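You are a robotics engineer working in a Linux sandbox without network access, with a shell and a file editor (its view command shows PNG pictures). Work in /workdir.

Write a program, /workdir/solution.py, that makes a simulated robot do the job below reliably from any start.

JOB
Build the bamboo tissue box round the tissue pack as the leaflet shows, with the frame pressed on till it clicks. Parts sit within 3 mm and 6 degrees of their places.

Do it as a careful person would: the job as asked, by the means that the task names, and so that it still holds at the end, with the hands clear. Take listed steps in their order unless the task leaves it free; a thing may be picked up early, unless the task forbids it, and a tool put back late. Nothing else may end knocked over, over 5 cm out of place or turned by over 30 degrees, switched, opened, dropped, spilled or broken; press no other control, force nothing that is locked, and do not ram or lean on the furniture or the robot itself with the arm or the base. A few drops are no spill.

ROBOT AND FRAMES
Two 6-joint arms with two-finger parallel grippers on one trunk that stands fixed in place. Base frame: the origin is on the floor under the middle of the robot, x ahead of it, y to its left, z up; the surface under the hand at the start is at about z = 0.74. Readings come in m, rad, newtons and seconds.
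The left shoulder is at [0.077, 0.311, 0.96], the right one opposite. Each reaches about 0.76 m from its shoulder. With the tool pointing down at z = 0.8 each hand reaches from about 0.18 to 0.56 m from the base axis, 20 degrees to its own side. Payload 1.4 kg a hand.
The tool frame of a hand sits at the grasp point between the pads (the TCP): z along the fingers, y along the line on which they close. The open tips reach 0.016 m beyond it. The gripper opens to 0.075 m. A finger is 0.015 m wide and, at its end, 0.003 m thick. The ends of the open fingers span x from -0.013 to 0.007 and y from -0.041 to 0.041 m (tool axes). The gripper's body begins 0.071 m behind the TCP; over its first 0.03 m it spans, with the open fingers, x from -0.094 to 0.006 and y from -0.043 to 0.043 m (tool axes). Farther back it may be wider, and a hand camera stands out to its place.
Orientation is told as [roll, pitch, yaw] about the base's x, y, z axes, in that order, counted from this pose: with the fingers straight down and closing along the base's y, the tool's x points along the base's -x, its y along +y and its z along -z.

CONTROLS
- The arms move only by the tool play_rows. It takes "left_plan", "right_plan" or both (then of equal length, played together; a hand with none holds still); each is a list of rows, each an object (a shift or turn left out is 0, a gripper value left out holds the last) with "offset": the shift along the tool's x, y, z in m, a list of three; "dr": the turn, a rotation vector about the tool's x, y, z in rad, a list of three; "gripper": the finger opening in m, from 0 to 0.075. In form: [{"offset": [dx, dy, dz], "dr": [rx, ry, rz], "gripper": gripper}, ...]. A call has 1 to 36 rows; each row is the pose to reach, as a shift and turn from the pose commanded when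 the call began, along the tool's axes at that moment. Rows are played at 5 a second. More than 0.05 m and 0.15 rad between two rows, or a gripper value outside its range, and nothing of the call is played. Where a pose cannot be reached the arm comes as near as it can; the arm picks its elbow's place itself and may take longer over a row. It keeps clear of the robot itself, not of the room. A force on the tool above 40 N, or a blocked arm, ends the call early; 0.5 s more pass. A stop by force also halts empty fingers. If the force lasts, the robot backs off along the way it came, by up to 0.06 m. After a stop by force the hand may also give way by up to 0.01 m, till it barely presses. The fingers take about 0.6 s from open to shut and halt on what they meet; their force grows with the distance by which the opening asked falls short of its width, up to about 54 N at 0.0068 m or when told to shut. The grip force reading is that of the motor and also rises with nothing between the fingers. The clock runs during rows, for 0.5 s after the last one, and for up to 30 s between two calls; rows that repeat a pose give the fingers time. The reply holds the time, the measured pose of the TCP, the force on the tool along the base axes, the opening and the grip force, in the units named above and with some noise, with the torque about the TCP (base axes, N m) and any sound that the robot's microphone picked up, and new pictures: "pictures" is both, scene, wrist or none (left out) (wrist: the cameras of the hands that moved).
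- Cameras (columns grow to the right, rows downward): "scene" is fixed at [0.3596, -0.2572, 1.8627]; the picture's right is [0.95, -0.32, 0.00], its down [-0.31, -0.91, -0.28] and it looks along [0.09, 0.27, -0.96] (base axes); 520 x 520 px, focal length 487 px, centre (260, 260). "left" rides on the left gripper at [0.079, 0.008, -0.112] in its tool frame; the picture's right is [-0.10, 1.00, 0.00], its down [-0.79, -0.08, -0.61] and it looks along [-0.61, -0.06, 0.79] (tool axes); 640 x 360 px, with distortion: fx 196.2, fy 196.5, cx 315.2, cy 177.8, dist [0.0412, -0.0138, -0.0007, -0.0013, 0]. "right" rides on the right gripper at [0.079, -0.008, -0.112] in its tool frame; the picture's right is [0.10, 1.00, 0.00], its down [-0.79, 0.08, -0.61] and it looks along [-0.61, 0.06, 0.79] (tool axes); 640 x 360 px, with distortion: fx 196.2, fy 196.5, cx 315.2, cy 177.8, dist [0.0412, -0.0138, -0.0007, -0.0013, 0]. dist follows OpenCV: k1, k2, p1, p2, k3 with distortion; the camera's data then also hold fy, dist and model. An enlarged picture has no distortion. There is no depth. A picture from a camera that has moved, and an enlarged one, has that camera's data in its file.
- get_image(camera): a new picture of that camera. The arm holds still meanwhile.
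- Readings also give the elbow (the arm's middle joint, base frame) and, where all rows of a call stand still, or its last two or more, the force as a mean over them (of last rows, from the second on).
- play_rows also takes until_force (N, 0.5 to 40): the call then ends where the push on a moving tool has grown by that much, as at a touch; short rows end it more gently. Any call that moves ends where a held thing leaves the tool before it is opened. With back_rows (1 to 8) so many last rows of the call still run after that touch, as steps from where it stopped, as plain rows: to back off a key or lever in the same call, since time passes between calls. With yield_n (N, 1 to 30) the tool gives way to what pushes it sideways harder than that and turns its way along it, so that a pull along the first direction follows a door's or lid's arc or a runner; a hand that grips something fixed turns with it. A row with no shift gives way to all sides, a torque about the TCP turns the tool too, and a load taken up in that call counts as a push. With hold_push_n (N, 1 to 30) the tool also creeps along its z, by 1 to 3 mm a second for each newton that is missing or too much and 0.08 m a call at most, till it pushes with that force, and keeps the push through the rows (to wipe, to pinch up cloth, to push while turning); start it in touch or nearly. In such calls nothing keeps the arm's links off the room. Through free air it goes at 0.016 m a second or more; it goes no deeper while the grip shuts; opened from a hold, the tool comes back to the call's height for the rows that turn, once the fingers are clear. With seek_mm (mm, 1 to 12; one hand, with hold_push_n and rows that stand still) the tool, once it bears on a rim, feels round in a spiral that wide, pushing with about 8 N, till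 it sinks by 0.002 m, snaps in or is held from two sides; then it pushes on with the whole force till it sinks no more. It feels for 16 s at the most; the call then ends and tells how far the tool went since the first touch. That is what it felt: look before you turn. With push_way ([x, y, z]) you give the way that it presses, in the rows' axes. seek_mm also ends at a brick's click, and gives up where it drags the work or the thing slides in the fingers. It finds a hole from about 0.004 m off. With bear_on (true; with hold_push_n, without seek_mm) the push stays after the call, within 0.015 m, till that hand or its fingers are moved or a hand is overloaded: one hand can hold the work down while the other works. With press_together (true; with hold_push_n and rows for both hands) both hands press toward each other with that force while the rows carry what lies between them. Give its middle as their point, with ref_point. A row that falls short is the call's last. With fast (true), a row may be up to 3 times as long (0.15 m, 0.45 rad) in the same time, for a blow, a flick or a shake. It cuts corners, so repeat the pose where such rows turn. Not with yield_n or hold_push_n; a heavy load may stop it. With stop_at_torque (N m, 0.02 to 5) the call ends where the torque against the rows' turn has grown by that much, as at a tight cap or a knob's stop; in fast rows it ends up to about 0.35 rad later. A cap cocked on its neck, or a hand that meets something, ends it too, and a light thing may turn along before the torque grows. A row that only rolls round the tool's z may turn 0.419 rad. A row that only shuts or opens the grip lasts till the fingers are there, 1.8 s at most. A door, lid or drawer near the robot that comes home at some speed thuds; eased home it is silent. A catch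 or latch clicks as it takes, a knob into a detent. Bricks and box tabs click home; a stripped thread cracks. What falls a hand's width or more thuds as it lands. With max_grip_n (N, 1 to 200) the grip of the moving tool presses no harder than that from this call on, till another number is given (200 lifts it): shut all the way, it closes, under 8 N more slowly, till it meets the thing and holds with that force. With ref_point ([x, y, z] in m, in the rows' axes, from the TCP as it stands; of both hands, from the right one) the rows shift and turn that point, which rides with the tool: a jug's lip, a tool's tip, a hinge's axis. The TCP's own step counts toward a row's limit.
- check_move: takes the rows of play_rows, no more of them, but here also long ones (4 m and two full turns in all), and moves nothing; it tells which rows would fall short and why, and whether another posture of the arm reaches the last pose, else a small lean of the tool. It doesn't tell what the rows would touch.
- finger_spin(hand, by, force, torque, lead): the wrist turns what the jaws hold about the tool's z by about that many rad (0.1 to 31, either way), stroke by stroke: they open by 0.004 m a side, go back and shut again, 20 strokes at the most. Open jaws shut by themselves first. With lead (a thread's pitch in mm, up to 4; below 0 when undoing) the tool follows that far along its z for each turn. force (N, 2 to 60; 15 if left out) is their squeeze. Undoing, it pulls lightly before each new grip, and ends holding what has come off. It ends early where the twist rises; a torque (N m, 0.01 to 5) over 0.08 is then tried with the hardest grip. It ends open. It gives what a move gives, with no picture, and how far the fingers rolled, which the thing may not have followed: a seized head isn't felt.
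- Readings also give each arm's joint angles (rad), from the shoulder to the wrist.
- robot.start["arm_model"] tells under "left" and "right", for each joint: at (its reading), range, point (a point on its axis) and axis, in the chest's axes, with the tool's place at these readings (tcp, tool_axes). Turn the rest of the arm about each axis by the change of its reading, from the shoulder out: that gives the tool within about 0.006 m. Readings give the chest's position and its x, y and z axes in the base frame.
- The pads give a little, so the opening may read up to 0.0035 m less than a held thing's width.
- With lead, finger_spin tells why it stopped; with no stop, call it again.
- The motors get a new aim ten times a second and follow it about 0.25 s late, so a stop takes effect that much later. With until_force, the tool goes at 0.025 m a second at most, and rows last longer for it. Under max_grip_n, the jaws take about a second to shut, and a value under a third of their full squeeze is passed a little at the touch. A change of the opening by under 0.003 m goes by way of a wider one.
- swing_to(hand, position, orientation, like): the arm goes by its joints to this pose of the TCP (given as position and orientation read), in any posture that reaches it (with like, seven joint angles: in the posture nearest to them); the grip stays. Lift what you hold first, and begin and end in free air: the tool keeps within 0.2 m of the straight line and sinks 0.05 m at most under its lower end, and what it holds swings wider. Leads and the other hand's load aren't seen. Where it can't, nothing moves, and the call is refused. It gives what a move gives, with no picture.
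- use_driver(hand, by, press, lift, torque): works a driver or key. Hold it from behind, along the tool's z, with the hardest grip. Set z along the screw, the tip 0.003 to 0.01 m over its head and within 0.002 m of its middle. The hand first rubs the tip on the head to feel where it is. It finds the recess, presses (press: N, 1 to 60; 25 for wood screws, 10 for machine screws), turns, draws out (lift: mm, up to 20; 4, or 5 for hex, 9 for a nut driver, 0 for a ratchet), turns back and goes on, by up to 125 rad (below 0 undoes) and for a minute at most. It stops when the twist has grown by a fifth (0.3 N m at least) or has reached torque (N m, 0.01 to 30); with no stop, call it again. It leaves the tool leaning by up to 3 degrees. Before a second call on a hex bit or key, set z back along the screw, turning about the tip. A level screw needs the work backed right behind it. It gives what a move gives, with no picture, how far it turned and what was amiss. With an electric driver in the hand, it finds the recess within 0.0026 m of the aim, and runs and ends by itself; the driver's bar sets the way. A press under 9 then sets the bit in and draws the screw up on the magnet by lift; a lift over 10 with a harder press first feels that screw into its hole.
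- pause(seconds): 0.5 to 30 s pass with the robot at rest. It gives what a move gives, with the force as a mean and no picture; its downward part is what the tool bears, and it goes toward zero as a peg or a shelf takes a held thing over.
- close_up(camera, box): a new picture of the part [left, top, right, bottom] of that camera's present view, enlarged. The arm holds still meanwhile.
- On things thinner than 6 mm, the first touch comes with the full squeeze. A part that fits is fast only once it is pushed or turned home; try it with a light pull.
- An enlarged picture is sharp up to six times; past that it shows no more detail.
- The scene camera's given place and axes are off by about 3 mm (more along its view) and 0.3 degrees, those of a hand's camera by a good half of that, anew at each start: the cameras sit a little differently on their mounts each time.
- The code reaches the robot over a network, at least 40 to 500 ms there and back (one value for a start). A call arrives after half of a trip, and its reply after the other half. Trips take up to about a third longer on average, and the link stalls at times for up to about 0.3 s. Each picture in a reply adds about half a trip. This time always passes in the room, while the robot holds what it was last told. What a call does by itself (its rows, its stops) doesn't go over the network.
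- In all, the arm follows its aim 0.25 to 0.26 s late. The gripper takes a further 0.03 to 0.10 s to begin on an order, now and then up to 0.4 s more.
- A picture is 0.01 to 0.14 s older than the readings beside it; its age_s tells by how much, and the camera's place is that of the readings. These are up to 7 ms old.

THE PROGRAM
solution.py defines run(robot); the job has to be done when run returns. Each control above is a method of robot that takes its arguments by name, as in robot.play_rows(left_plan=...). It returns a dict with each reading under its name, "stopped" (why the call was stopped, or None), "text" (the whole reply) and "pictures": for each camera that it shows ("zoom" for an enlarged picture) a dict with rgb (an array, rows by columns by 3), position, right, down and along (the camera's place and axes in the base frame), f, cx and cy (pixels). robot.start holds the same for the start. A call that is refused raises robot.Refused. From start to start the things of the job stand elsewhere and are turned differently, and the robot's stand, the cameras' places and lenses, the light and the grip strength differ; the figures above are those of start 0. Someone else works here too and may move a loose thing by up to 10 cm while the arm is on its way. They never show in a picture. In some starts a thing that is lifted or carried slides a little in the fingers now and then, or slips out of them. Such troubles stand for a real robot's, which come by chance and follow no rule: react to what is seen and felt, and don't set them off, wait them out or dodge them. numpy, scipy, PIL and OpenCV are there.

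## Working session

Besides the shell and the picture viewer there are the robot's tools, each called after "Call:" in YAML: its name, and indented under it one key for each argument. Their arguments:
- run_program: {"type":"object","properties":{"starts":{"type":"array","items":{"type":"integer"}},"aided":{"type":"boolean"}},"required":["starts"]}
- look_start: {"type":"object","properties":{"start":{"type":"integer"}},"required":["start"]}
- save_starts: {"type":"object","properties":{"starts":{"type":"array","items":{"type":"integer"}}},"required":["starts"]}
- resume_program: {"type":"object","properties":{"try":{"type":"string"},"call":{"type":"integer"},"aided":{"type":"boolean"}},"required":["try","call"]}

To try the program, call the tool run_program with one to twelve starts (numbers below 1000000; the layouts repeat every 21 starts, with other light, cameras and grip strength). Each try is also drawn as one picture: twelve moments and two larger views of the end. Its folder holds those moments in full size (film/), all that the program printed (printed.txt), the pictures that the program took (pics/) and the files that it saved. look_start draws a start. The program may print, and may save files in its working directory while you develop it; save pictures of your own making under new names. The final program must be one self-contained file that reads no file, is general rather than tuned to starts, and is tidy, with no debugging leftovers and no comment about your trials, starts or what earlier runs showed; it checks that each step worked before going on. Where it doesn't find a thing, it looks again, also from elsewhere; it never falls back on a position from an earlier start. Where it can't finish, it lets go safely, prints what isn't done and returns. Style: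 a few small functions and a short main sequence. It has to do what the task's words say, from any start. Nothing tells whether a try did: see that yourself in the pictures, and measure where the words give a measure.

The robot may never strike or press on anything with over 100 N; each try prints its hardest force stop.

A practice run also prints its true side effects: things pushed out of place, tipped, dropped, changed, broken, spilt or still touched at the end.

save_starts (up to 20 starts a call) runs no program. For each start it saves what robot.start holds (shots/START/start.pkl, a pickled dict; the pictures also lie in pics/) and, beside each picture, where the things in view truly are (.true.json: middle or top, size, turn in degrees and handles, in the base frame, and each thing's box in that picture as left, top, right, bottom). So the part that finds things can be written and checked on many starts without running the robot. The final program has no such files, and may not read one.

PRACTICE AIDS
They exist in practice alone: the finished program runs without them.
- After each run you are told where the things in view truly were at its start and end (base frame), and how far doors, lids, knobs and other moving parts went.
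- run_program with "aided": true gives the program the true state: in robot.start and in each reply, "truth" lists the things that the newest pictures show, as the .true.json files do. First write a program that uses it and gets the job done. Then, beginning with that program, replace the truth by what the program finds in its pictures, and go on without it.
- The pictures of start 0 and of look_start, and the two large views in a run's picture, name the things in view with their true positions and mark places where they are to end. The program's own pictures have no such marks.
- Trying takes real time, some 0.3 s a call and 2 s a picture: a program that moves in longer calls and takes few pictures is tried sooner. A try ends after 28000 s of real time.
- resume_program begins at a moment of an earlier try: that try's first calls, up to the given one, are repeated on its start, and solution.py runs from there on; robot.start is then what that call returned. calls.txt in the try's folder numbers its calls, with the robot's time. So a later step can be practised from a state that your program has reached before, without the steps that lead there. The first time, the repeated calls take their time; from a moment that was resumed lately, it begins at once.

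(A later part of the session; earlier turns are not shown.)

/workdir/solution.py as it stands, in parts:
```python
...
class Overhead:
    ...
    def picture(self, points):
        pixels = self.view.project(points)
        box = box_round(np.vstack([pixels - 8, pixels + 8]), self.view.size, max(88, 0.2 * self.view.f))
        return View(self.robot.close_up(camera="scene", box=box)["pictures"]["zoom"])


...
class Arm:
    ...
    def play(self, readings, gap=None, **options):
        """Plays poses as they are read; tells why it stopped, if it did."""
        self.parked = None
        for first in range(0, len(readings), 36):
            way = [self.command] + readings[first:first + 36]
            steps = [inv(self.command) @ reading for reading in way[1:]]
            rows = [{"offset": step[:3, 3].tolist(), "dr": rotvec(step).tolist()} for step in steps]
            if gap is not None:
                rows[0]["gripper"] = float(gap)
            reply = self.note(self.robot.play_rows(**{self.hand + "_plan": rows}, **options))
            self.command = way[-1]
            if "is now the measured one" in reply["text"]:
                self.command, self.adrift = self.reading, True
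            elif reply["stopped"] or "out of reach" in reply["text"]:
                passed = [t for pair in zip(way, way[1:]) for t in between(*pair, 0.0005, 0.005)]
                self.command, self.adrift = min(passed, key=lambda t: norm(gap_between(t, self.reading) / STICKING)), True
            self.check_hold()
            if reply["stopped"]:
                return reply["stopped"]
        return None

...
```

```bash
cd /workdir && ls . runs/048_start421 runs/048_start407; ls runs/048_start421/pics 2>/dev/null | wc -l; wc -l solution.py; grep -n "def must_see" -A6 solution.py; cat runs/048_start421/calls.txt | tr '\n' ';' | sed 's/ s / /g; s/play_rows/P/g; s/close_up/Z/g; s/pause/_/g' | cut -c1-5000
```

```text
.:
__pycache__
build.sh
dev
final.sh
pics
runs
shots
solution.py
src
start0
util.py

runs/048_start407:
calls.txt
film.png
printed.txt
solution.py

runs/048_start421:
calls.txt
film.png
printed.txt
solution.py
0
2152 solution.py
1645:def must_see(arm, body, *others, **options):
1646-    """Looks at a body; a post or a panel that is not in its place is from then on sought as a fallen one."""
1647-    if not arm.look(body, *others, **options):
1648-        if body.kind in HOLDERS:
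1649-            body.base, body.fallen = None, True
1650-        raise Trouble(f"the {body.kind} is not where it was")
1651-
1 4.0 P;2 4.7 swing_to;3 8.7 P;4 9.5 swing_to;5 9.5 get_image;6 10.2 Z;7 10.7 Z;8 11.6 Z;9 13.5 Z;10 14.3 Z;11 14.8 Z;12 15.4 Z;13 20.5 P;14 21.5 _;15 21.6 Z;16 22.7 _;17 22.8 Z;18 29.1 P;19 30.1 _;20 30.2 Z;21 36.4 P;22 37.5 _;23 37.5 Z;24 43.4 P;25 44.5 _;26 44.5 Z;27 50.7 P;28 51.7 _;29 51.8 Z;30 58.2 P;31 63.0 P;32 64.0 _;33 64.1 Z;34 65.2 _;35 65.3 Z;36 71.4 P;37 72.4 _;38 72.5 Z;39 78.8 P;40 79.9 _;41 80.0 Z;42 86.2 P;43 87.3 _;44 87.3 Z;45 93.7 P;46 94.8 _;47 94.8 Z;48 101.7 P;49 109.5 P;50 111.5 P;51 112.5 _;52 112.6 Z;53 114.9 P;54 116.0 _;55 116.0 Z;56 117.4 P;57 119.2 P;58 120.6 P;59 121.6 P;60 122.7 _;61 122.7 Z;62 130.9 P;63 132.8 P;64 133.9 _;65 133.9 Z;66 135.9 P;67 136.9 P;68 138.2 P;69 139.4 P;70 140.4 _;71 140.5 Z;72 142.1 P;73 146.9 P;74 147.7 swing_to;75 148.8 _;76 148.8 Z;77 151.2 P;78 152.4 _;79 152.5 Z;80 153.6 P;81 155.4 P;82 156.8 P;83 157.8 P;84 158.8 _;85 158.9 Z;86 161.6 P;87 162.8 P;88 167.8 P;89 168.6 swing_to;90 168.7 get_image;91 169.6 Z;92 169.9 Z;93 170.5 Z;94 171.1 Z;95 171.8 Z;96 172.4 Z;97 173.0 Z;98 173.7 Z;99 174.3 Z;100 174.7 Z;101 175.0 Z;102 175.4 Z;103 175.8 Z;104 176.2 Z;105 179.7 P;106 182.8 P;107 182.9 get_image;108 183.7 Z;109 183.8 Z;110 189.4 P;111 190.4 _;112 190.5 Z;113 192.2 _;114 192.5 Z;115 193.8 _;116 193.8 Z;117 196.6 P;118 197.6 _;119 197.7 Z;120 199.9 _;121 199.9 Z;122 201.1 _;123 201.2 Z;124 203.6 P;125 204.6 _;126 204.7 Z;127 206.3 _;128 206.4 Z;129 207.6 _;130 207.6 Z;131 214.2 P;132 219.4 P;133 220.4 _;134 220.5 Z;135 222.7 _;136 222.7 Z;137 224.0 _;138 224.0 Z;139 227.0 P;140 228.0 _;141 228.1 Z;142 230.2 _;143 230.3 Z;144 243.0 P;145 243.1 get_image;146 244.0 Z;147 244.2 Z;148 244.8 Z;149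 245.5 Z;150 246.1 Z;151 246.7 Z;152 247.3 Z;153 248.0 Z;154 248.6 Z;155 249.0 Z;156 249.4 Z;157 249.7 Z;158 250.1 Z;159 250.5 Z;160 254.0 P;161 257.2 P;162 257.2 get_image;163 258.0 Z;164 258.1 Z;165 263.7 P;166 264.7 _;167 264.8 Z;168 266.6 _;169 266.6 Z;170 267.9 _;171 267.9 Z;172 270.7 P;173 271.8 _;174 271.8 Z;175 274.0 _;176 274.1 Z;177 275.3 _;178 275.4 Z;179 277.7 P;180 278.8 _;181 278.8 Z;182 280.6 _;183 280.6 Z;184 281.8 _;185 281.9 Z;186 288.4 P;187 293.6 P;188 294.6 _;189 294.7 Z;190 296.6 _;191 296.6 Z;192 309.4 P;193 309.4 get_image;194 310.3 Z;195 310.6 Z;196 311.2 Z;197 311.8 Z;198 312.4 Z;199 313.0 Z;200 313.7 Z;201 314.4 Z;202 315.1 Z;203 315.5 Z;204 315.8 Z;205 316.2 Z;206 316.5 Z;207 316.9 Z;208 320.4 P;209 323.6 P;210 323.6 get_image;211 324.4 Z;212 324.6 Z;213 330.1 P;214 331.1 _;215 331.2 Z;216 332.9 _;217 332.9 Z;218 334.2 _;219 334.3 Z;220 337.0 P;221 338.1 _;222 338.1 Z;223 340.4 _;224 340.4 Z;225 341.6 _;226 341.7 Z;227 344.0 P;228 345.1 _;229 345.1 Z;230 346.9 _;231 346.9 Z;232 348.1 _;233 348.2 Z;234 354.7 P;235 359.9 P;236 360.9 _;237 361.0 Z;238 373.7 P;239 373.8 get_image;240 374.7 Z;241 374.9 Z;242 375.6 Z;243 376.2 Z;244 376.9 Z;245 377.6 Z;246 378.2 Z;247 378.9 Z;248 379.6 Z;249 379.9 Z;250 380.3 Z;251 380.7 Z;252 381.0 Z;253 381.4 Z;254 384.9 P;255 388.1 P;256 388.2 get_image;257 388.9 Z;258 389.1 Z;259 394.6 P;260 395.7 _;261 395.8 Z;262 397.8 _;263 397.8 Z;264 399.1 _;265 399.1 Z;266 401.8 P;267 402.9 _;268 402.9 Z;269 405.1 _;270 405.2 Z;271 406.4 _;272 406.5 Z;273 408.8 P;274 409.8 _;275 409.9 Z;276 411.6 _;277 411.7 Z;278 412.9 _;279 412.9 Z;280 419.4 P;281 424.6 P;282 425.7 _;283 425.8 Z;284 438.5 P;
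```

View /workdir/runs/048_start421/film.png

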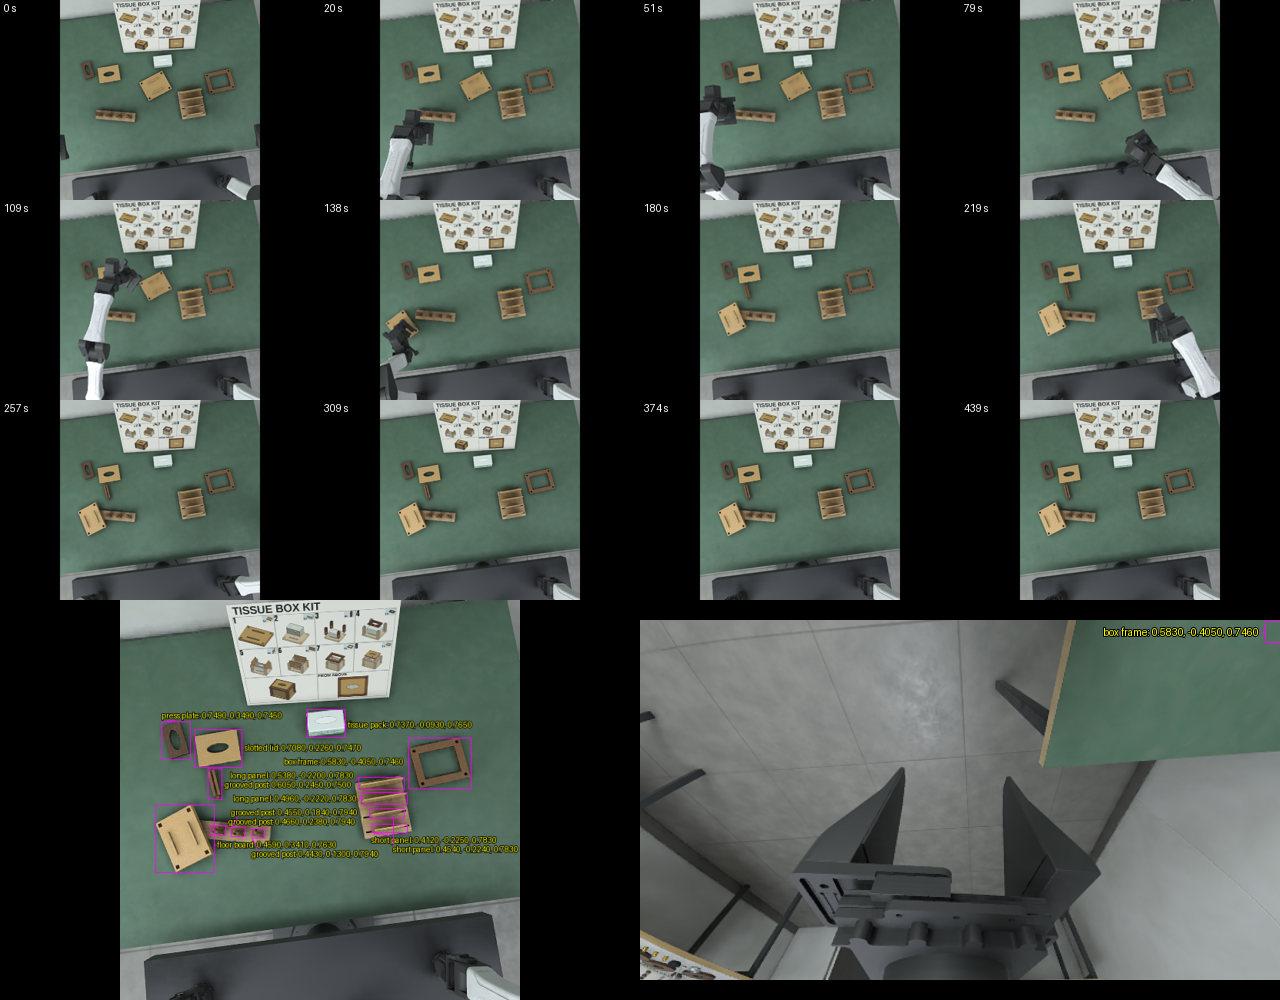

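View /workdir/runs/048_start407/film.png

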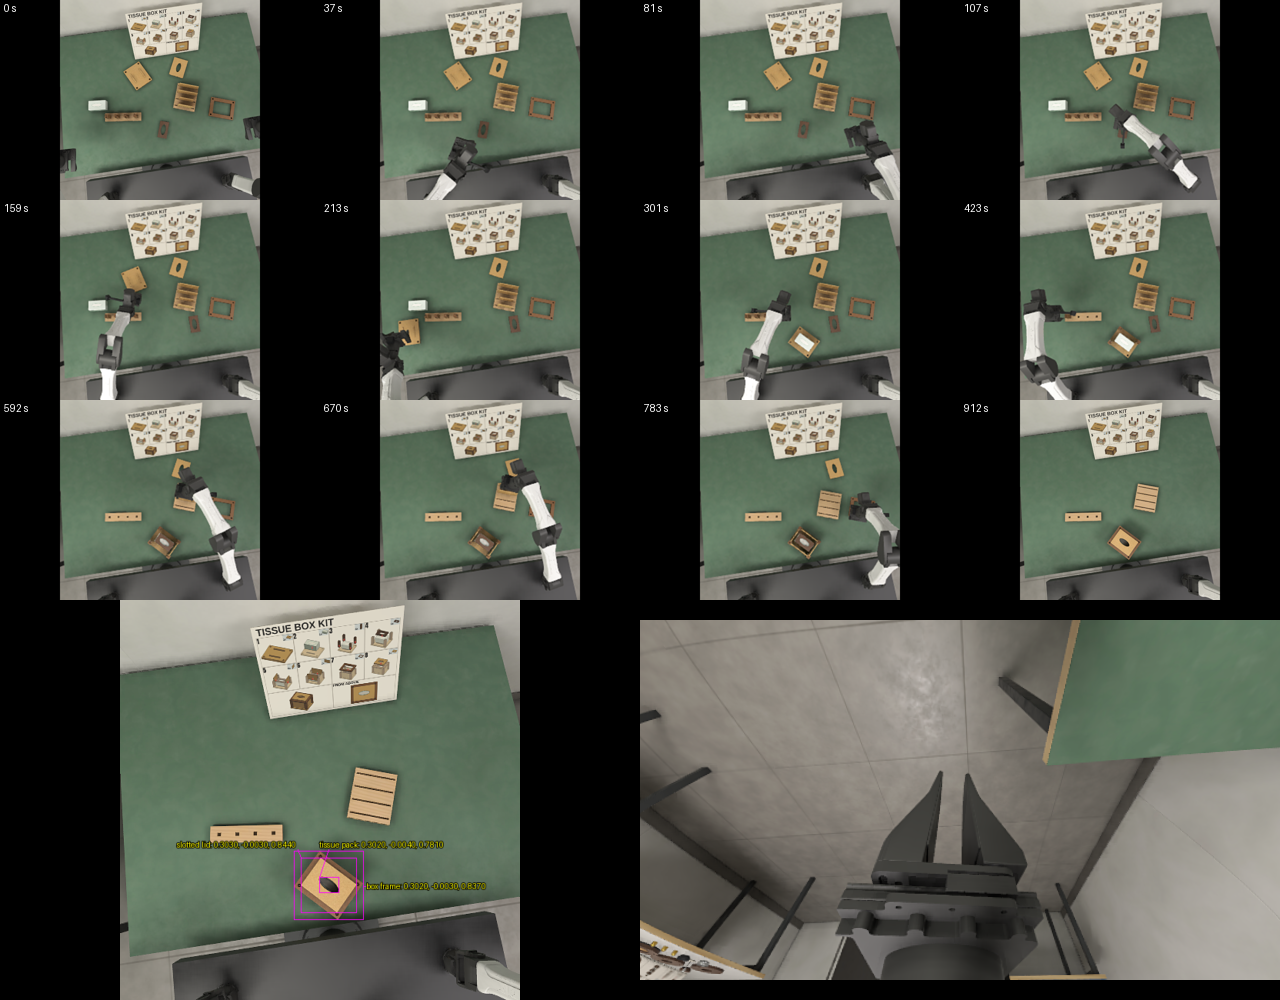

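```bash
cd /workdir && for f in $(grep -l "TROUBLE the board slipped out" runs/*/out.txt); do echo "== $f"; grep -m1 "^TRUTH" $f | cut -c1-150; grep -B5 -A4 -m1 "TROUBLE the board slipped out" $f | cut -c1-260; done 2>&1 | head -150
```

```text
== runs/017_start36/out.txt
    #82 t223.8 play_ r n1 {'max_grip_n': 200} [0.4613, -0.0778, 0.7726] F [1.2, 2.1, 1.1] gap 0.0055 52.9 
    #83 t225.2 play_ r n2  [0.4602, -0.0775, 0.7777] F [2.4, 1.3, -3.5] gap 0.0055 53.0 
   wide board 0.93 0.93 0.6 [ 0.3  0.2 -0.1  0.1  0.   0. ]
  look018 r tool [-1.8  0.2  0.6 -0.2  0.1  0. ] | board 0.93/198 [-0.3 -0.   0.1 -0.1 -0.  -0. ] || inhand true [  7.6 -36.8  23. ] est [  2.1 -32.8  22.2] tilt 0
    #86 t233.2 play_ r n21  [0.276, 0.0142, 0.7867] F [-0.1, 0.8, 1.4] gap 0.0 41.4 
TROUBLE the board slipped out
    #87 t234.3 play_ r n33  [0.2755, 0.0143, 0.7872] F [-0.3, -0.4, 1.1] gap 0.0 40.7 ['stopped in row 1 (right hand): the held thing left the tool; the commanded pose is now the measured one']
TROUBLE stopped in row 1 (right hand): the held thing left the tool; the commanded pose is now the measured one
    #88 t242.6 play_ r n33  [0.0144, -0.5742, 0.9727] F [-0.8, -0.9, 0.3] gap 0.0 41.0 
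    #89 t243.6 swing r n0  [0.0135, -0.5753, 0.9736] F [0.6, 1.4, -1.3] gap 0.0 40.2 
== runs/018_start21/out.txt
    #63 t175.4 play_ l n2  [0.5317, 0.0533, 0.7747] F [1.7, -0.6, -1.4] gap 0.0711 53.6 
   wide board 0.82 0.83 6.0 [-1.3  0.   0.5  0.   0.2  0. ]
  look013 l tool [-0.4  2.  -0.4  0.1  0.2 -0.1] | board 0.82/208 [ 1.2 -0.6  0.1  0.1  0.2 -0. ] || inhand true [11.1 -3.3 20.3] est [ 4.7  0.  22.1] tilt 1
    #66 t180.2 play_ l n35  [0.5142, 0.042, 0.9145] F [-6.7, 2.3, -1.8] gap 0.0 37.0 ['stopped in row 9 (left hand): the held thing left the tool; the commanded pose is now the measured one']
    #67 t181.5 play_ l n1  [0.5139, 0.0419, 0.9133] F [2.2, -0.9, 0.1] gap 0.0749 0.0 
TROUBLE the board slipped out
    #68 t189.4 play_ l n36  [0.0184, 0.573, 0.9713] F [-0.5, 0.8, 0.7] gap 0.0749 0.0 
    #69 t190.3 swing l n0  [0.019, 0.5717, 0.9728] F [0.8, 1.2, 0.7] gap 0.0749 0.0 
still frame 0.95 [ 0.3 -1.   0.  -0.  -0.  -0. ]
still lid 0.95 [ 0.4 -0.3  0.  -0.  -0.  -0.1]
== runs/018_start23/out.txt
    #61 t163.3 play_ r n2  [0.4711, -0.0519, 0.7785] F [1.0, 0.4, -2.7] gap 0.0708 58.6 
   wide board 0.96 0.96 0.3 [ 0.3  0.1  0.2 -0.   0.   0.1]
  look013 r tool [-0.6  0.2  0.2 -0.1  0.2 -0. ] | board 0.96/202 [-0.2  0.1 -0.3  0.   0.  -0.1] || inhand true [ 2.6 -0.7 22.5] est [ 2.6  0.1 21.5] tilt 0
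    #64 t168.4 play_ r n25  [0.4556, -0.0414, 0.918] F [-3.1, -2.4, -0.7] gap 0.0 45.3 ['stopped in row 9 (right hand): the held thing left the tool; the commanded pose is now the measured one']
    #65 t169.6 play_ r n1  [0.4547, -0.041, 0.9176] F [-2.0, -1.7, -1.1] gap 0.0749 0.0 
TROUBLE the board slipped out
    #66 t176.7 play_ r n32  [-0.0016, -0.5744, 0.976] F [0.3, -2.1, 0.7] gap 0.0749 0.0 
    #67 t177.5 swing r n0  [0.0009, -0.5752, 0.9752] F [-0.9, 1.2, -1.2] gap 0.0749 0.0 
still frame 0.96 [-0.5 -0.7  0.  -0.  -0.  -0.1]
still lid 0.94 [-0.2  0.   0.   0.  -0.   0.2]
== runs/023_start22/out.txt
TRUTH board[364 409 751]y-1720t0 post[478 292 794]y-1020t0 post[466 238 794]y-120t0 post[455 184 794]y-120t0 post[443 130 794]y780t0 short[ 412 -225  
    #93 t213.5 play_ l n2  [0.3635, 0.4129, 0.7773] F [-0.5, 0.1, -2.6] gap 0.0716 51.4 
   wide board 0.96 0.96 0.2 [ 0.   0.1 -0.3  0.1 -0.1  0.1]
  look020 l tool [-0.7  0.7  0.9  0.1  0.  -0. ] | board 0.96/205 [-0.   0.1  0.3 -0.1 -0.1 -0.1] || inhand true [-4.8 -9.  22.1] est [ 0.8  0.1 20.6] tilt 0
    #96 t221.9 play_ l n31  [0.3013, -0.013, 0.8569] F [-1.3, 1.4, 0.4] gap 0.0001 37.4 ['heard: thud', 'stopped in row 30 (left hand): the held thing left the tool; the commanded pose is now the measured one']
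    #97 t223.2 play_ l n1  [0.3018, -0.0127, 0.8571] F [-0.5, 1.0, 0.2] gap 0.0748 0.0 
TROUBLE the board slipped out
    #98 t231.0 play_ l n35  [0.0038, 0.5762, 0.9668] F [-0.4, 1.9, 0.1] gap 0.0748 0.1 
    #99 t231.8 swing l n0  [0.0034, 0.5753, 0.9703] F [0.4, 0.4, -0.9] gap 0.0748 0.0 
TRUTH board[305  -7 751]y-1330t0 post[478 292 794]y-1020t0 post[466 238 794]y-120t0 post[455 184 794]y-120t0 post[443 130 794]y780t0 short[ 412 -225  783]y-880t0 short[ 454 -224  783]y-880t0 long[ 496 -222  783]y-880t0 long[ 538 -220  783]y-880t0 pack[737 -93 
still frame 0.95 [0.2 1.  0.  0.  0.  0.1]
== runs/023_start31/out.txt
TRUTH board[299   4 751]y-1350t0 post[370 327 794]y-650t0 post[393 277 794]y250t0 post[416 227 794]y250t0 post[439 177 794]y1150t0 short[452 -95 783]y
    #58 t156.0 play_ l n2  [0.3589, 0.0572, 0.779] F [0.5, 0.8, -2.9] gap 0.0712 51.5 
   wide board 0.97 0.97 0.4 [ 0.2  0.1 -0.6  0.1  0.1 -0. ]
  look013 l tool [-0.3  0.5  0.5  0.1  0.3  0.2] | board 0.97/167 [-0.2  0.   0.6 -0.1  0.1  0. ] || inhand true [ 3.7  2.3 22.1] est [ 0.4  0.1 20.6] tilt 0
    #61 t164.3 play_ l n21  [0.2918, -0.0052, 0.7898] F [-0.2, -0.8, -1.1] gap 0.0 37.0 ['stopped in row 21 (left hand): the held thing left the tool; the commanded pose is now the measured one']
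    #62 t165.7 play_ l n1  [0.2916, -0.0058, 0.7899] F [0.3, -0.1, -0.5] gap 0.0747 0.1 
TROUBLE the board slipped out
    #63 t173.8 play_ l n36  [-0.0013, 0.5811, 0.9739] F [0.0, 1.2, -0.2] gap 0.0747 0.0 
    #64 t174.8 play_ l n1  [-0.0012, 0.5811, 0.9739] F [0.4, 0.3, -0.8] gap 0.0747 0.0 
    #65 t175.7 swing l n0  [-0.0015, 0.581, 0.9746] F [-0.4, 0.7, -0.3] gap 0.0747 0.0 
TRUTH board[299   4 751]y-1350t0 post[370 327 794]y-650t0 post[393 277 794]y250t0 post[416 227 794]y250t0 post[439 177 794]y1150t0 short[452 -95 783]y-900t0 short[494 -95 783]y-900t0 long[536 -95 783]y-900t0 long[578 -95 783]y-900t0 pack[600 290 765]y-840t0 pl
== runs/023_start71/out.txt
TRUTH board[734 100 751]y270t0 post[496 303 794]y-970t0 post[490 248 794]y-70t0 post[483 193 794]y-70t0 post[476 139 794]y830t0 short[ 492 -158  783]y
    #126 t327.4 play_ l n2  [0.4253, 0.4113, 0.7783] F [-0.3, 0.3, -2.9] gap 0.0717 55.2 
   wide board 0.93 0.93 0.3 [ 0.3  0.1 -0.2  0.   0.   0.1]
  look028 l tool [-0.5  0.7  0.9 -0.   0.3 -0. ] | board 0.93/197 [-0.3 -0.1  0.2 -0.   0.  -0.1] || inhand true [-5.9  5.5 22.8] est [ 0.6  0.1 20.6] tilt 0
    #129 t336.1 play_ l n29  [0.3015, 0.0101, 0.8911] F [-1.4, 0.9, -1.1] gap 0.0 42.1 ['heard: thud', 'stopped in row 27 (left hand): the held thing left the tool; the commanded pose is now the measured one']
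    #130 t337.6 play_ l n1  [0.3017, 0.0103, 0.8912] F [-0.9, 0.1, -1.0] gap 0.0744 0.1 
TROUBLE the board slipped out
    #131 t345.2 play_ l n33  [0.0189, 0.5934, 0.9746] F [0.0, -1.4, 0.2] gap 0.0744 0.1 
    #132 t346.2 swing l n0  [0.0186, 0.5933, 0.9747] F [-0.8, 0.1, -0.3] gap 0.0744 0.0 
TRUTH board[303   9 751]y460t0 post[496 303 794]y-970t0 post[490 248 794]y-70t0 post[483 193 794]y-70t0 post[476 139 794]y830t0 short[ 492 -158  783]y-1100t0 short[ 531 -172  783]y-1100t0 long[ 571 -187  783]y-1100t0 long[ 610 -201  783]y-1100t0 pack[576 363 7
still frame 0.91 [ 0.2  1.   0.  -0.  -0.  -0. ]
== runs/024_start31/out.txt
TRUTH board[362  63 751]y-1770t0 post[370 327 794]y-650t0 post[393 277 794]y250t0 post[416 227 794]y250t0 post[439 177 794]y1150t0 short[452 -95 783]y
    #58 t175.6 play_ l n2  [0.3587, 0.0572, 0.7798] F [-0.2, -0.1, -2.9] gap 0.0715 51.1 
   wide board 0.97 0.97 0.4 [ 0.3  0.1 -0.4  0.  -0.  -0. ]
  look013 l tool [-0.2  0.3  0.6  0.1  0.3  0.2] | board 0.97/169 [-0.3  0.1  0.4 -0.  -0.   0. ] || inhand true [ 3.6  2.3 21.9] est [ 0.4  0.1 20.5] tilt 0
    #61 t181.2 play_ l n21  [0.3555, 0.0563, 0.9154] F [-1.1, 0.4, -1.0] gap 0.0003 37.2 ['stopped in row 7 (left hand): the held thing left the tool; the commanded pose is now the measured one']
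    #62 t182.8 play_ l n1  [0.3558, 0.0564, 0.9146] F [0.8, -1.0, 0.8] gap 0.0746 0.1 
TROUBLE the board slipped out
    #63 t189.6 play_ l n29  [-0.0009, 0.5809, 0.9744] F [0.3, 1.9, 0.8] gap 0.0746 0.0 
    #64 t190.6 swing l n0  [-0.0018, 0.5812, 0.9744] F [0.7, -1.4, -1.0] gap 0.0746 0.0 
TRUTH board[362  63 751]y-1770t0 post[370 327 794]y-650t0 post[393 277 794]y250t0 post[416 227 794]y250t0 post[439 177 794]y1150t0 short[452 -95 783]y-900t0 short[494 -95 783]y-900t0 long[536 -95 783]y-900t0 long[578 -95 783]y-900t0 pack[600 290 765]y-840t0 pl
still frame 0.94 [-0.1  1.1  0.   0.   0.  -0.2]
== runs/025_start26/out.txt
TRUTH board[478 134 751]y-1180t0 post[356 436 794]y-650t0 post[379 386 794]y250t0 post[403 336 794]y250t0 post[426 286 794]y1150t0 short[ 515 -116  78
    #63 t173.4 play_ l n8  [0.4775, 0.133, 0.9092] F [-0.8, -0.3, -2.6] gap 0.0712 57.2 
    #64 t175.1 play_ l n1  [0.4777, 0.1328, 0.9104] F [1.4, -0.9, -1.4] gap 0.0751 0.1 ['heard: thud']
    #66 t178.1 play_ l n1  [0.4779, 0.1334, 0.9113] F [3.5, -0.2, 0.9] gap 0.0001 43.7 
    #67 t181.1 play_ l n10  [0.3868, 0.0699, 0.9109] F [2.6, -0.5, -0.4] gap 0.0001 43.3 
    #68 t182.7 play_ l n1  [0.3869, 0.0695, 0.9112] F [0.1, -0.3, 0.0] gap 0.0748 0.0 
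TROUBLE the board slipped out
    #69 t190.0 play_ l n31  [0.0089, 0.5763, 0.9723] F [-0.1, 1.7, 0.2] gap 0.0748 0.1 
TRUTH board[478 134 751]y-1180t0 post[356 436 794]y-650t0 post[379 386 794]y250t0 post[403 336 794]y250t0 post[426 286 794]y1150t0 short[ 515 -116  783]y-810t0 short[ 556 -110  783]y-810t0 long[ 598 -103  783]y-810t0 long[639 -97 783]y-810t0 pack[634 312 765]y
still frame 0.95 [ 0.3  0.5  0.  -0.   0.   0.2]
still lid 0.94 [-0.3  0.1  0.   0.  -0.  -0.1]
== runs/025_start30/out.txt
TRUTH board[516  57 751]y-80t0 post[391 372 794]y-1080t0 post[373 320 794]y-180t0 post[356 268 794]y-180t0 post[339 215 794]y720t0 short[ 469 -148  78
    #63 t162.9 play_ l n8  [0.5139, 0.0609, 0.9103] F [0.7, -0.3, -2.9] gap 0.0714 52.2 
    #64 t163.9 play_ l n1  [0.5157, 0.0597, 0.913] F [-0.8, 0.4, -0.2] gap 0.075 0.0 ['heard: thud']
    #66 t166.5 play_ l n1  [0.5156, 0.0595, 0.9147] F [-1.5, 0.9, -0.6] gap 0.0 32.8 
    #67 t170.1 play_ l n14  [0.4067, 0.0293, 0.9091] F [2.4, -2.8, -0.5] gap 0.0 33.5 
    #68 t171.5 play_ l n1  [0.4076, 0.0294, 0.9102] F [-1.7, 1.2, -1.6] gap 0.0747 0.1 
TROUBLE the board slipped out
    #69 t179.0 play_ l n33  [0.017, 0.5702, 0.9719] F [-0.5, 2.3, 0.3] gap 0.0747 0.0 
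TRUTH board[516  57 751]y-80t0 post[391 372 794]y-1080t0 post[373 320 794]y-180t0 post[356 268 794]y-180t0 post[339 215 794]y720t0 short[ 469 -148  783]y-930t0 short[ 511 -150  783]y-930t0 long[ 553 -152  783]y-930t0 long[ 595 -155  783]y-930t0 pack[704 236 76
still frame 0.96 [ 0.4  1.2  0.  -0.  -0.   0.1]
still lid 0.94 [-0.1 -0.8  0.  -0.   0.  -0. ]
== runs/025_start31/out.txt
TRUTH board[295   8 751]y-1350t0 post[370 327 794]y-650t0 post[393 277 794]y250t0 post[416 227 794]y250t0 post[439 177 794]y1150t0 short[452 -95 783]y
DROP board end
    #61 t159.7 play_ l n18  [0.2934, -0.0023, 0.9086] F [-1.0, 2.2, -2.6] gap 0.0716 50.9 
    #62 t160.6 play_ l n1  [0.2937, -0.0027, 0.9098] F [1.1, 1.2, -0.7] gap 0.0748 0.0 ['heard: thud']
    #64 t163.2 play_ l n1  [0.2934, -0.0038, 0.9104] F [-0.8, -0.2, -0.2] gap 0.0 38.3 
    #65 t164.5 play_ l n1  [0.2931, -0.0037, 0.9104] F [2.0, -0.6, 0.0] gap 0.0745 0.0 
TROUBLE the board slipped out
    #66 t172.2 play_ l n34  [-0.0017, 0.5809, 0.9756] F [-1.1, -1.0, -0.4] gap 0.0745 0.0 
TRUTH board[295   8 751]y-1350t0 post[370 327 794]y-650t0 post[393 277 794]y250t0 post[416 227 794]y250t0 post[439 177 794]y1150t0 short[452 -95 783]y-900t0 short[494 -95 783]y-900t0 long[536 -95 783]y-900t0 long[578 -95 783]y-900t0 pack[600 290 765]y-840t0 pl
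still frame 0.94 [-0.1  0.9  0.  -0.   0.  -0.2]
still lid 0.96 [-0.   0.2  0.   0.  -0.   0. ]
== runs/025_start32/out.txt
TRUTH board[373  41 751]y1060t0 post[398 440 794]y-950t0 post[393 385 794]y-50t0 post[388 330 794]y-50t0 post[384 275 794]y850t0 short[501 -84 783]y-8
    #60 t159.5 play_ l n2  [0.3728, 0.0473, 0.7769] F [0.8, -0.1, -2.9] gap 0.0714 55.3 
   wide board 0.96 0.96 -1.4 [ 0.1  0.1  0.1 -0.  -0.1 -0. ]
  look013 l tool [-1.  -0.2 -0.1  0.1  0.  -0.1] | board 0.96/198 [ 0.1  0.1 -0.1 -0.1 -0.1  0. ] || inhand true [-4.4  0.9 21.2] est [-0.1  0.1 20.5] tilt 0
    #63 t164.2 play_ l n32  [0.359, 0.0469, 0.915] F [-0.9, 1.6, -0.8] gap 0.0 43.6 ['stopped in row 9 (left hand): the held thing left the tool; the commanded pose is now the measured one']
    #64 t165.7 play_ l n1  [0.3594, 0.0477, 0.9144] F [-1.2, 1.3, -0.9] gap 0.0751 0.1 
TROUBLE the board slipped out
    #65 t172.7 play_ l n30  [0.023, 0.5715, 0.9724] F [-0.1, 1.2, 0.5] gap 0.0751 0.0 
    #66 t173.6 swing l n0  [0.0228, 0.5715, 0.9729] F [-0.4, -0.8, -0.9] gap 0.0751 0.1 
TRUTH board[373  41 751]y1060t0 post[398 440 794]y-950t0 post[393 385 794]y-50t0 post[388 330 794]y-50t0 post[384 275 794]y850t0 short[501 -84 783]y-850t0 short[543 -80 783]y-850t0 long[584 -76 783]y-850t0 long[626 -73 783]y-850t0 pack[527 404 765]y-110t0 plat
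still frame 0.97 [-0.1  2.   0.  -0.  -0.  -0.2]
== runs/025_start33/out.txt
TRUTH board[302  -2 751]y-1360t0 post[490 313 794]y-750t0 post[504 260 794]y150t0 post[518 206 794]y150t0 post[532 153 794]y1050t0 short[ 488 -199  78
DROP board end
    #67 t166.8 play_ l n20  [0.2963, -0.0159, 0.9125] F [1.2, -2.3, -2.6] gap 0.0716 56.8 
    #68 t167.6 play_ l n1  [0.2961, -0.0158, 0.9132] F [-0.4, -0.2, -0.7] gap 0.075 0.1 ['heard: thud']
    #70 t170.2 play_ l n1  [0.2966, -0.0167, 0.9144] F [-0.1, 0.5, 0.3] gap 0.0 41.0 
    #71 t171.6 play_ l n1  [0.2965, -0.0164, 0.914] F [-1.3, 0.2, 0.5] gap 0.0748 0.1 
TROUBLE the board slipped out
    #72 t179.1 play_ l n34  [-0.0057, 0.5966, 0.9735] F [-1.1, 2.8, 1.2] gap 0.0748 0.0 
TRUTH board[302  -2 751]y-1360t0 post[490 313 794]y-750t0 post[504 260 794]y150t0 post[518 206 794]y150t0 post[532 153 794]y1050t0 short[ 488 -199  783]y-880t0 short[ 530 -197  783]y-880t0 long[ 572 -195  783]y-880t0 long[ 614 -194  783]y-880t0 pack[665 329 76
still frame 0.94 [ 0.5 -0.   0.  -0.  -0.  -0.1]
still lid 0.93 [-0.   0.2  0.   0.  -0.   0.1]
== runs/025_start40/out.txt
TRUTH board[605 127 751]y1060t0 post[472 428 794]y-870t0 post[475 373 794]y30t0 post[478 318 794]y30t0 post[481 263 794]y930t0 short[470 -77 783]y-930
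    #61 t147.8 play_ l n8  [0.6071, 0.1289, 0.9174] F [5.4, -0.6, -1.3] gap 0.0711 52.0 
    #62 t148.6 play_ l n1  [0.609, 0.1293, 0.9203] F [-5.7, 0.9, -1.3] gap 0.0752 0.0 ['heard: thud']
    #64 t150.8 play_ l n1  [0.6082, 0.1286, 0.9197] F [4.2, -0.1, -0.9] gap 0.0 37.7 
    #65 t154.2 play_ l n14  [0.5051, 0.0829, 0.9152] F [0.1, 0.1, -0.1] gap 0.0 37.2 
    #66 t155.4 play_ l n1  [0.5055, 0.0826, 0.9163] F [-2.1, 0.2, -1.6] gap 0.0752 0.0 
TROUBLE the board slipped out
    #67 t162.9 play_ l n34  [0.005, 0.5855, 0.9741] F [-0.1, 3.8, 1.2] gap 0.0752 0.1 
```

```bash
cd /workdir && cat dev/mock.py dev/mockall.sh; cat src/a_kin.py | sed -n 1,200p; nproc
```

```text
# kinematic dry run of the whole sequence (no vision, no physics)
__name__='x'
exec(open('dev/t_plan.py').read())
exec(compile(open('src/z_run.py').read(),'z_run','exec'))
import builtins,traceback
def mm(t): return np.r_[t[:3]*1000,np.degrees(t[3:])].round(0)
LOG=[]
def print(*a):
    s=' '.join(str(x) for x in a)
    if not s.startswith((' ','SEATED','SURVEY','=====')): LOG.append(s)
class Mock:
    class Refused(Exception): pass
    def __init__(s,i):
        s.start=pickle.load(open(f'shots/{i}/start.pkl','rb')); s.T={h:read_pose(s.start,h) for h in SIDE}; s.g={h:.075 for h in SIDE}; s.t=0; s.width=0; s.lowest=9
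    def reply(s):
        r={'stopped':None,'text':'heard: snap'}
        for h in SIDE:
            r[h+'_position']=s.T[h][:3,3]; r[h+'_orientation']=Rotation.from_matrix(s.T[h][:3,:3]@DOWN).as_euler('xyz'); r[h+'_finger_gap']=s.g[h]; r[h+'_force']=[0,0,0]
        return r
    def play_rows(s,left_plan=None,right_plan=None,**k):
        h='left' if left_plan else 'right'; rows=left_plan or right_plan; s.t+=.2*len(rows)+.7
        prev=np.eye(4)
        for r in rows:
            T=pose(r['offset'],rot(r['dr'])); g=gap_between(T,prev); assert norm(g[:3])<=.05 and norm(g[3:])<=.15,g; prev=T
            if 'gripper' in r: s.g[h]=r['gripper'] or (s.width if 'max_grip_n' in k else 0)
        s.T[h]=s.T[h]@T
        return s.reply()
    def swing_to(s,hand,position,orientation): s.T[hand]=pose(position,Rotation.from_euler('xyz',orientation).as_matrix()@DOWN); return s.reply()
    def pause(s,seconds): return s.reply()
def look(self,*f,**k): self.shots.append(0); self.robot.t+=2; return True
Arm.look=look; Arm.find_fingers=lambda s:True
def check_grooves(a,p): pass
_grip=grip
def grip(arm,body,grasp): arm.robot.width=grasp.width-.001; _grip(arm,body,grasp)
def survey(self,camera,kinds):
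    if not self.bodies:
        self.bodies=setup(LAYOUT)[0].bodies
        if SEED:
            rng=np.random.default_rng(SEED*100+LAYOUT)
            for k in LOOSE:
                b=self.all(k)[0]; r=Relief(self.without(*self.group(b)))
                for _ in range(20):
                    a=rng.uniform(0,6.3); at=shifted(b.pose,rng.uniform(.03,.1)*np.array([math.cos(a),math.sin(a),0]))@flat(0,0,0,rng.normal()*.2)
                    if free_spot(k,at,r) and at[0,3]<.77: break
                else: continue
                if rng.random()<.35: LOG.append(f'moved {k} {b.pose[:2,3]} -> {at[:2,3]}'); self.shift(b,at)
    return []
Bench.survey=survey
SEED=int(os.environ.get('SEED',0))
PITCH={0:(-2.6,-.9),1:(1.7,.4),2:(0,.4),3:(-2.7,-3.1),4:(-1.7,-2.3),5:(-1.7,-3.9),6:(-1.1,.5),7:(-5.9,-2.4),8:(-.6,.2),9:(-1.4,1.3),11:(-1.6,1.3),12:(2.4,2),13:(-1,-1.2),14:(-2.3,3),15:(-4.4,-1.5),16:(3.7,-1.1),17:(2.4,-.3),18:(2.7,1.4),19:(2.1,-3.3)}
_init=Arm.__init__
def init(self,robot,bench,hand):
    _init(self,robot,bench,hand); e=np.zeros(18); p=PITCH.get(LAYOUT,(-3,-3))[hand=='right']
    if os.environ.get('PITCH'): p=float(os.environ['PITCH'])
    e[3]=math.radians(p); e[6]=.23*e[3]; self.set_errors(e)
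Arm.__init__=init
for LAYOUT in map(int,sys.argv[1:]):
    LOG.clear(); t=time.time(); m=Mock(LAYOUT)
    try: run(m)
    except Exception: LOG.append(traceback.format_exc())
    out=[]
    for l in LOG:
        l=re.sub(r"array\(\[[^\]]*\]\), ",'',l) if (re:=__import__('re')) else l
        l=l.replace("PLAN ","").replace(" None","-").replace("'left', ","L").replace("'right', ","R")
        if re.match(r'\w+ \([LR]0\.[0-4]\d?, [\d.]+\)-$',l): continue
        out.append(l)
    builtins.print(f'## {LAYOUT} robot {m.t:.0f}s cpu {time.time()-t:.0f}s:',' | '.join(out),flush=True)
export OMP_NUM_THREADS=1 OPENBLAS_NUM_THREADS=1; cd /workdir
python3 dev/mock.py 0 1 2 3 4 5 6 7 8 > /tmp/m1.txt & python3 dev/mock.py 9 10 11 12 13 14 15 16 17 18 19 209 > /tmp/m2.txt; wait; cat /tmp/m1.txt /tmp/m2.txt | sed 's/post ([^|]*| //g; s/post-[^|]*| //g; s/TOW rack right \[[^]]*\]/T/g; s/\.[0-9][0-9][0-9]//g; s/  */ /g' | cut -c1-360
"""Builds the bamboo tissue box: floor board, pack, posts, press plate, panels, frame and lid, in the leaflet's order.

The parts are found by fitting their edges to the pictures, and each hand learns where it truly is from the same fits.
Every step is checked, and tried again after a new look round if it failed. The main sequence is run(), at the end.
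"""

import contextlib
import functools
import itertools
import math
from collections import namedtuple

import cv2
import numpy as np
from numpy.linalg import inv, norm
from scipy.spatial import ConvexHull, KDTree
from scipy.spatial.transform import Rotation

# ---------------------------------------------------------------- poses

X, Y, Z = np.eye(3)
DOWN = np.diag([-1.0, 1.0, -1.0])


def rot(vector):
    return cv2.Rodrigues(np.asarray(vector, float))[0]


def rotvec(matrix):
    return Rotation.from_matrix(matrix[:3, :3]).as_rotvec()


def pose(position=(0, 0, 0), matrix=np.eye(3)):
    out = np.eye(4)
    out[:3, :3], out[:3, 3] = matrix, position
    return out


def flat(x, y, z, yaw=0.0):
    return pose((x, y, z), rot(Z * yaw))


def turned(t, quarters):
    return t @ flat(0, 0, 0, quarters * math.pi / 2)


def apply(t, points):
    return np.asarray(points, float) @ t[:3, :3].T + t[:3, 3]


def shifted(t, vector):
    return pose(t[:3, 3] + vector, t[:3, :3])


def gap_between(t, other):
    """The shift and the turn, along the base's axes, that take the other pose to this one."""
    return np.r_[t[:3, 3] - other[:3, 3], rotvec(t[:3, :3] @ other[:3, :3].T)]


def nudged(t, twist):
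    return pose(t[:3, 3] + twist[:3], rot(twist[3:]) @ t[:3, :3])


def between(start, end, pace, turn=0.12):
    """Evenly spaced poses after the start, up to the end."""
    twist = gap_between(end, start)
    count = max(1, math.ceil(norm(twist[:3]) / pace), math.ceil(norm(twist[3:]) / turn))
    return [nudged(start, twist * (k + 1) / count) for k in range(count)]


def yaw_of(t):
    return math.atan2(t[1, 0], t[0, 0])


def upright(t):
    return t[2, 2] > 0.7


def wrap(angle, period=2 * math.pi):
    return (angle + period / 2) % period - period / 2


# ---------------------------------------------------------------- arm kinematics

SIDE = {"left": 1.0, "right": -1.0}
SHOULDER = {hand: np.array([0.06, 0.3 * side, 0.96]) for hand, side in SIDE.items()}
UPPER, FORE, FORE_BEND = 0.264, math.hypot(0.245, 0.06), math.atan2(0.06, 0.245)
WRIST, HAND, HAND_OFFSET = 0.074, 0.1663, 0.044
Q_LOW = np.array([-2.583, -1.536, 0.035, -1.536, 0.035, -2.059])
Q_HIGH = np.array([3.019, 2.059, 3.054, 1.536, 3.107, 2.059])


def chain(hand, q):
    """Tool pose, and a point and the axis of each of the six joints."""
    s = SIDE[hand]
    point, frame, points, axes = SHOULDER[hand], np.eye(3), [], []
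    steps = ((-s * Z, 0, (0.02, 0, 0)), (Y, 0, (0, 0, UPPER)), (Y, 1, (0.245, 0, 0.06)),
             (Y, 1, (0, 0, -WRIST)), (s * X, 1, (0, 0, 0)), (s * Z, 0, (-HAND_OFFSET, 0, -HAND)))
    for angle, (axis, square, link) in zip(q, steps):
        points.append(point)
        axes.append(frame @ axis)
        frame = frame @ rot(axis * (angle - square * math.pi / 2))
        point = point + frame @ link
    return pose(point, frame @ DOWN), np.array(points), np.array(axes)


def forward(hand, q):
    return chain(hand, q)[0]


def inverse(hand, tool, short=0.0):
    """Joint angles for a tool pose, stretching the arm to no less than so short of full; and how much it has to spare."""
    s = SIDE[hand]
    wrist = tool[:3, 3] - HAND_OFFSET * tool[:3, 0] - HAND * tool[:3, 2] - SHOULDER[hand]
    heading = math.atan2(wrist[1], wrist[0])
    c, n = math.cos(heading), math.sin(heading)
    local = np.array([[c, n, 0], [-n, c, 0], [0, 0, 1]]) @ tool[:3, :3]
    pitch = math.atan2(-local[0, 2], -local[2, 2])
    lean = math.asin(min(1.0, max(-1.0, local[1, 2])))
    roll = yaw_of(rot(-X * lean) @ rot(-Y * pitch) @ local @ DOWN)
    out = math.hypot(wrist[0], wrist[1]) - 0.02 + WRIST * math.sin(pitch)
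    up = wrist[2] + WRIST * math.cos(pitch)
    span = math.hypot(out, up)
    cosine = (min(span, UPPER + FORE - short) ** 2 - UPPER ** 2 - FORE ** 2) / (2 * UPPER * FORE)
    bend = math.acos(min(1.0, max(-1.0, cosine)))
    q2 = math.atan2(out, up) - math.atan2(FORE * math.sin(bend), UPPER + FORE * math.cos(bend))
    q3 = bend + FORE_BEND
    q = np.array([-s * heading, q2, q3, wrap(pitch - q2 - q3 + math.pi), s * lean + math.pi / 2, s * roll])
    return q, UPPER + FORE - short - span


def twists(tool, points, axes):
    """How the tool shifts and turns for a turn about each of these axes."""
    return np.c_[np.cross(axes, tool[:3, 3] - points), axes]


def joint_shares(hand, q):
    """How the joints turn, damped near full stretch, to shift the tool along each axis."""
    rates = twists(*chain(hand, q))
    return np.linalg.solve(rates @ rates.T + 1e-4 * np.eye(6), rates[:, :3])
2
```

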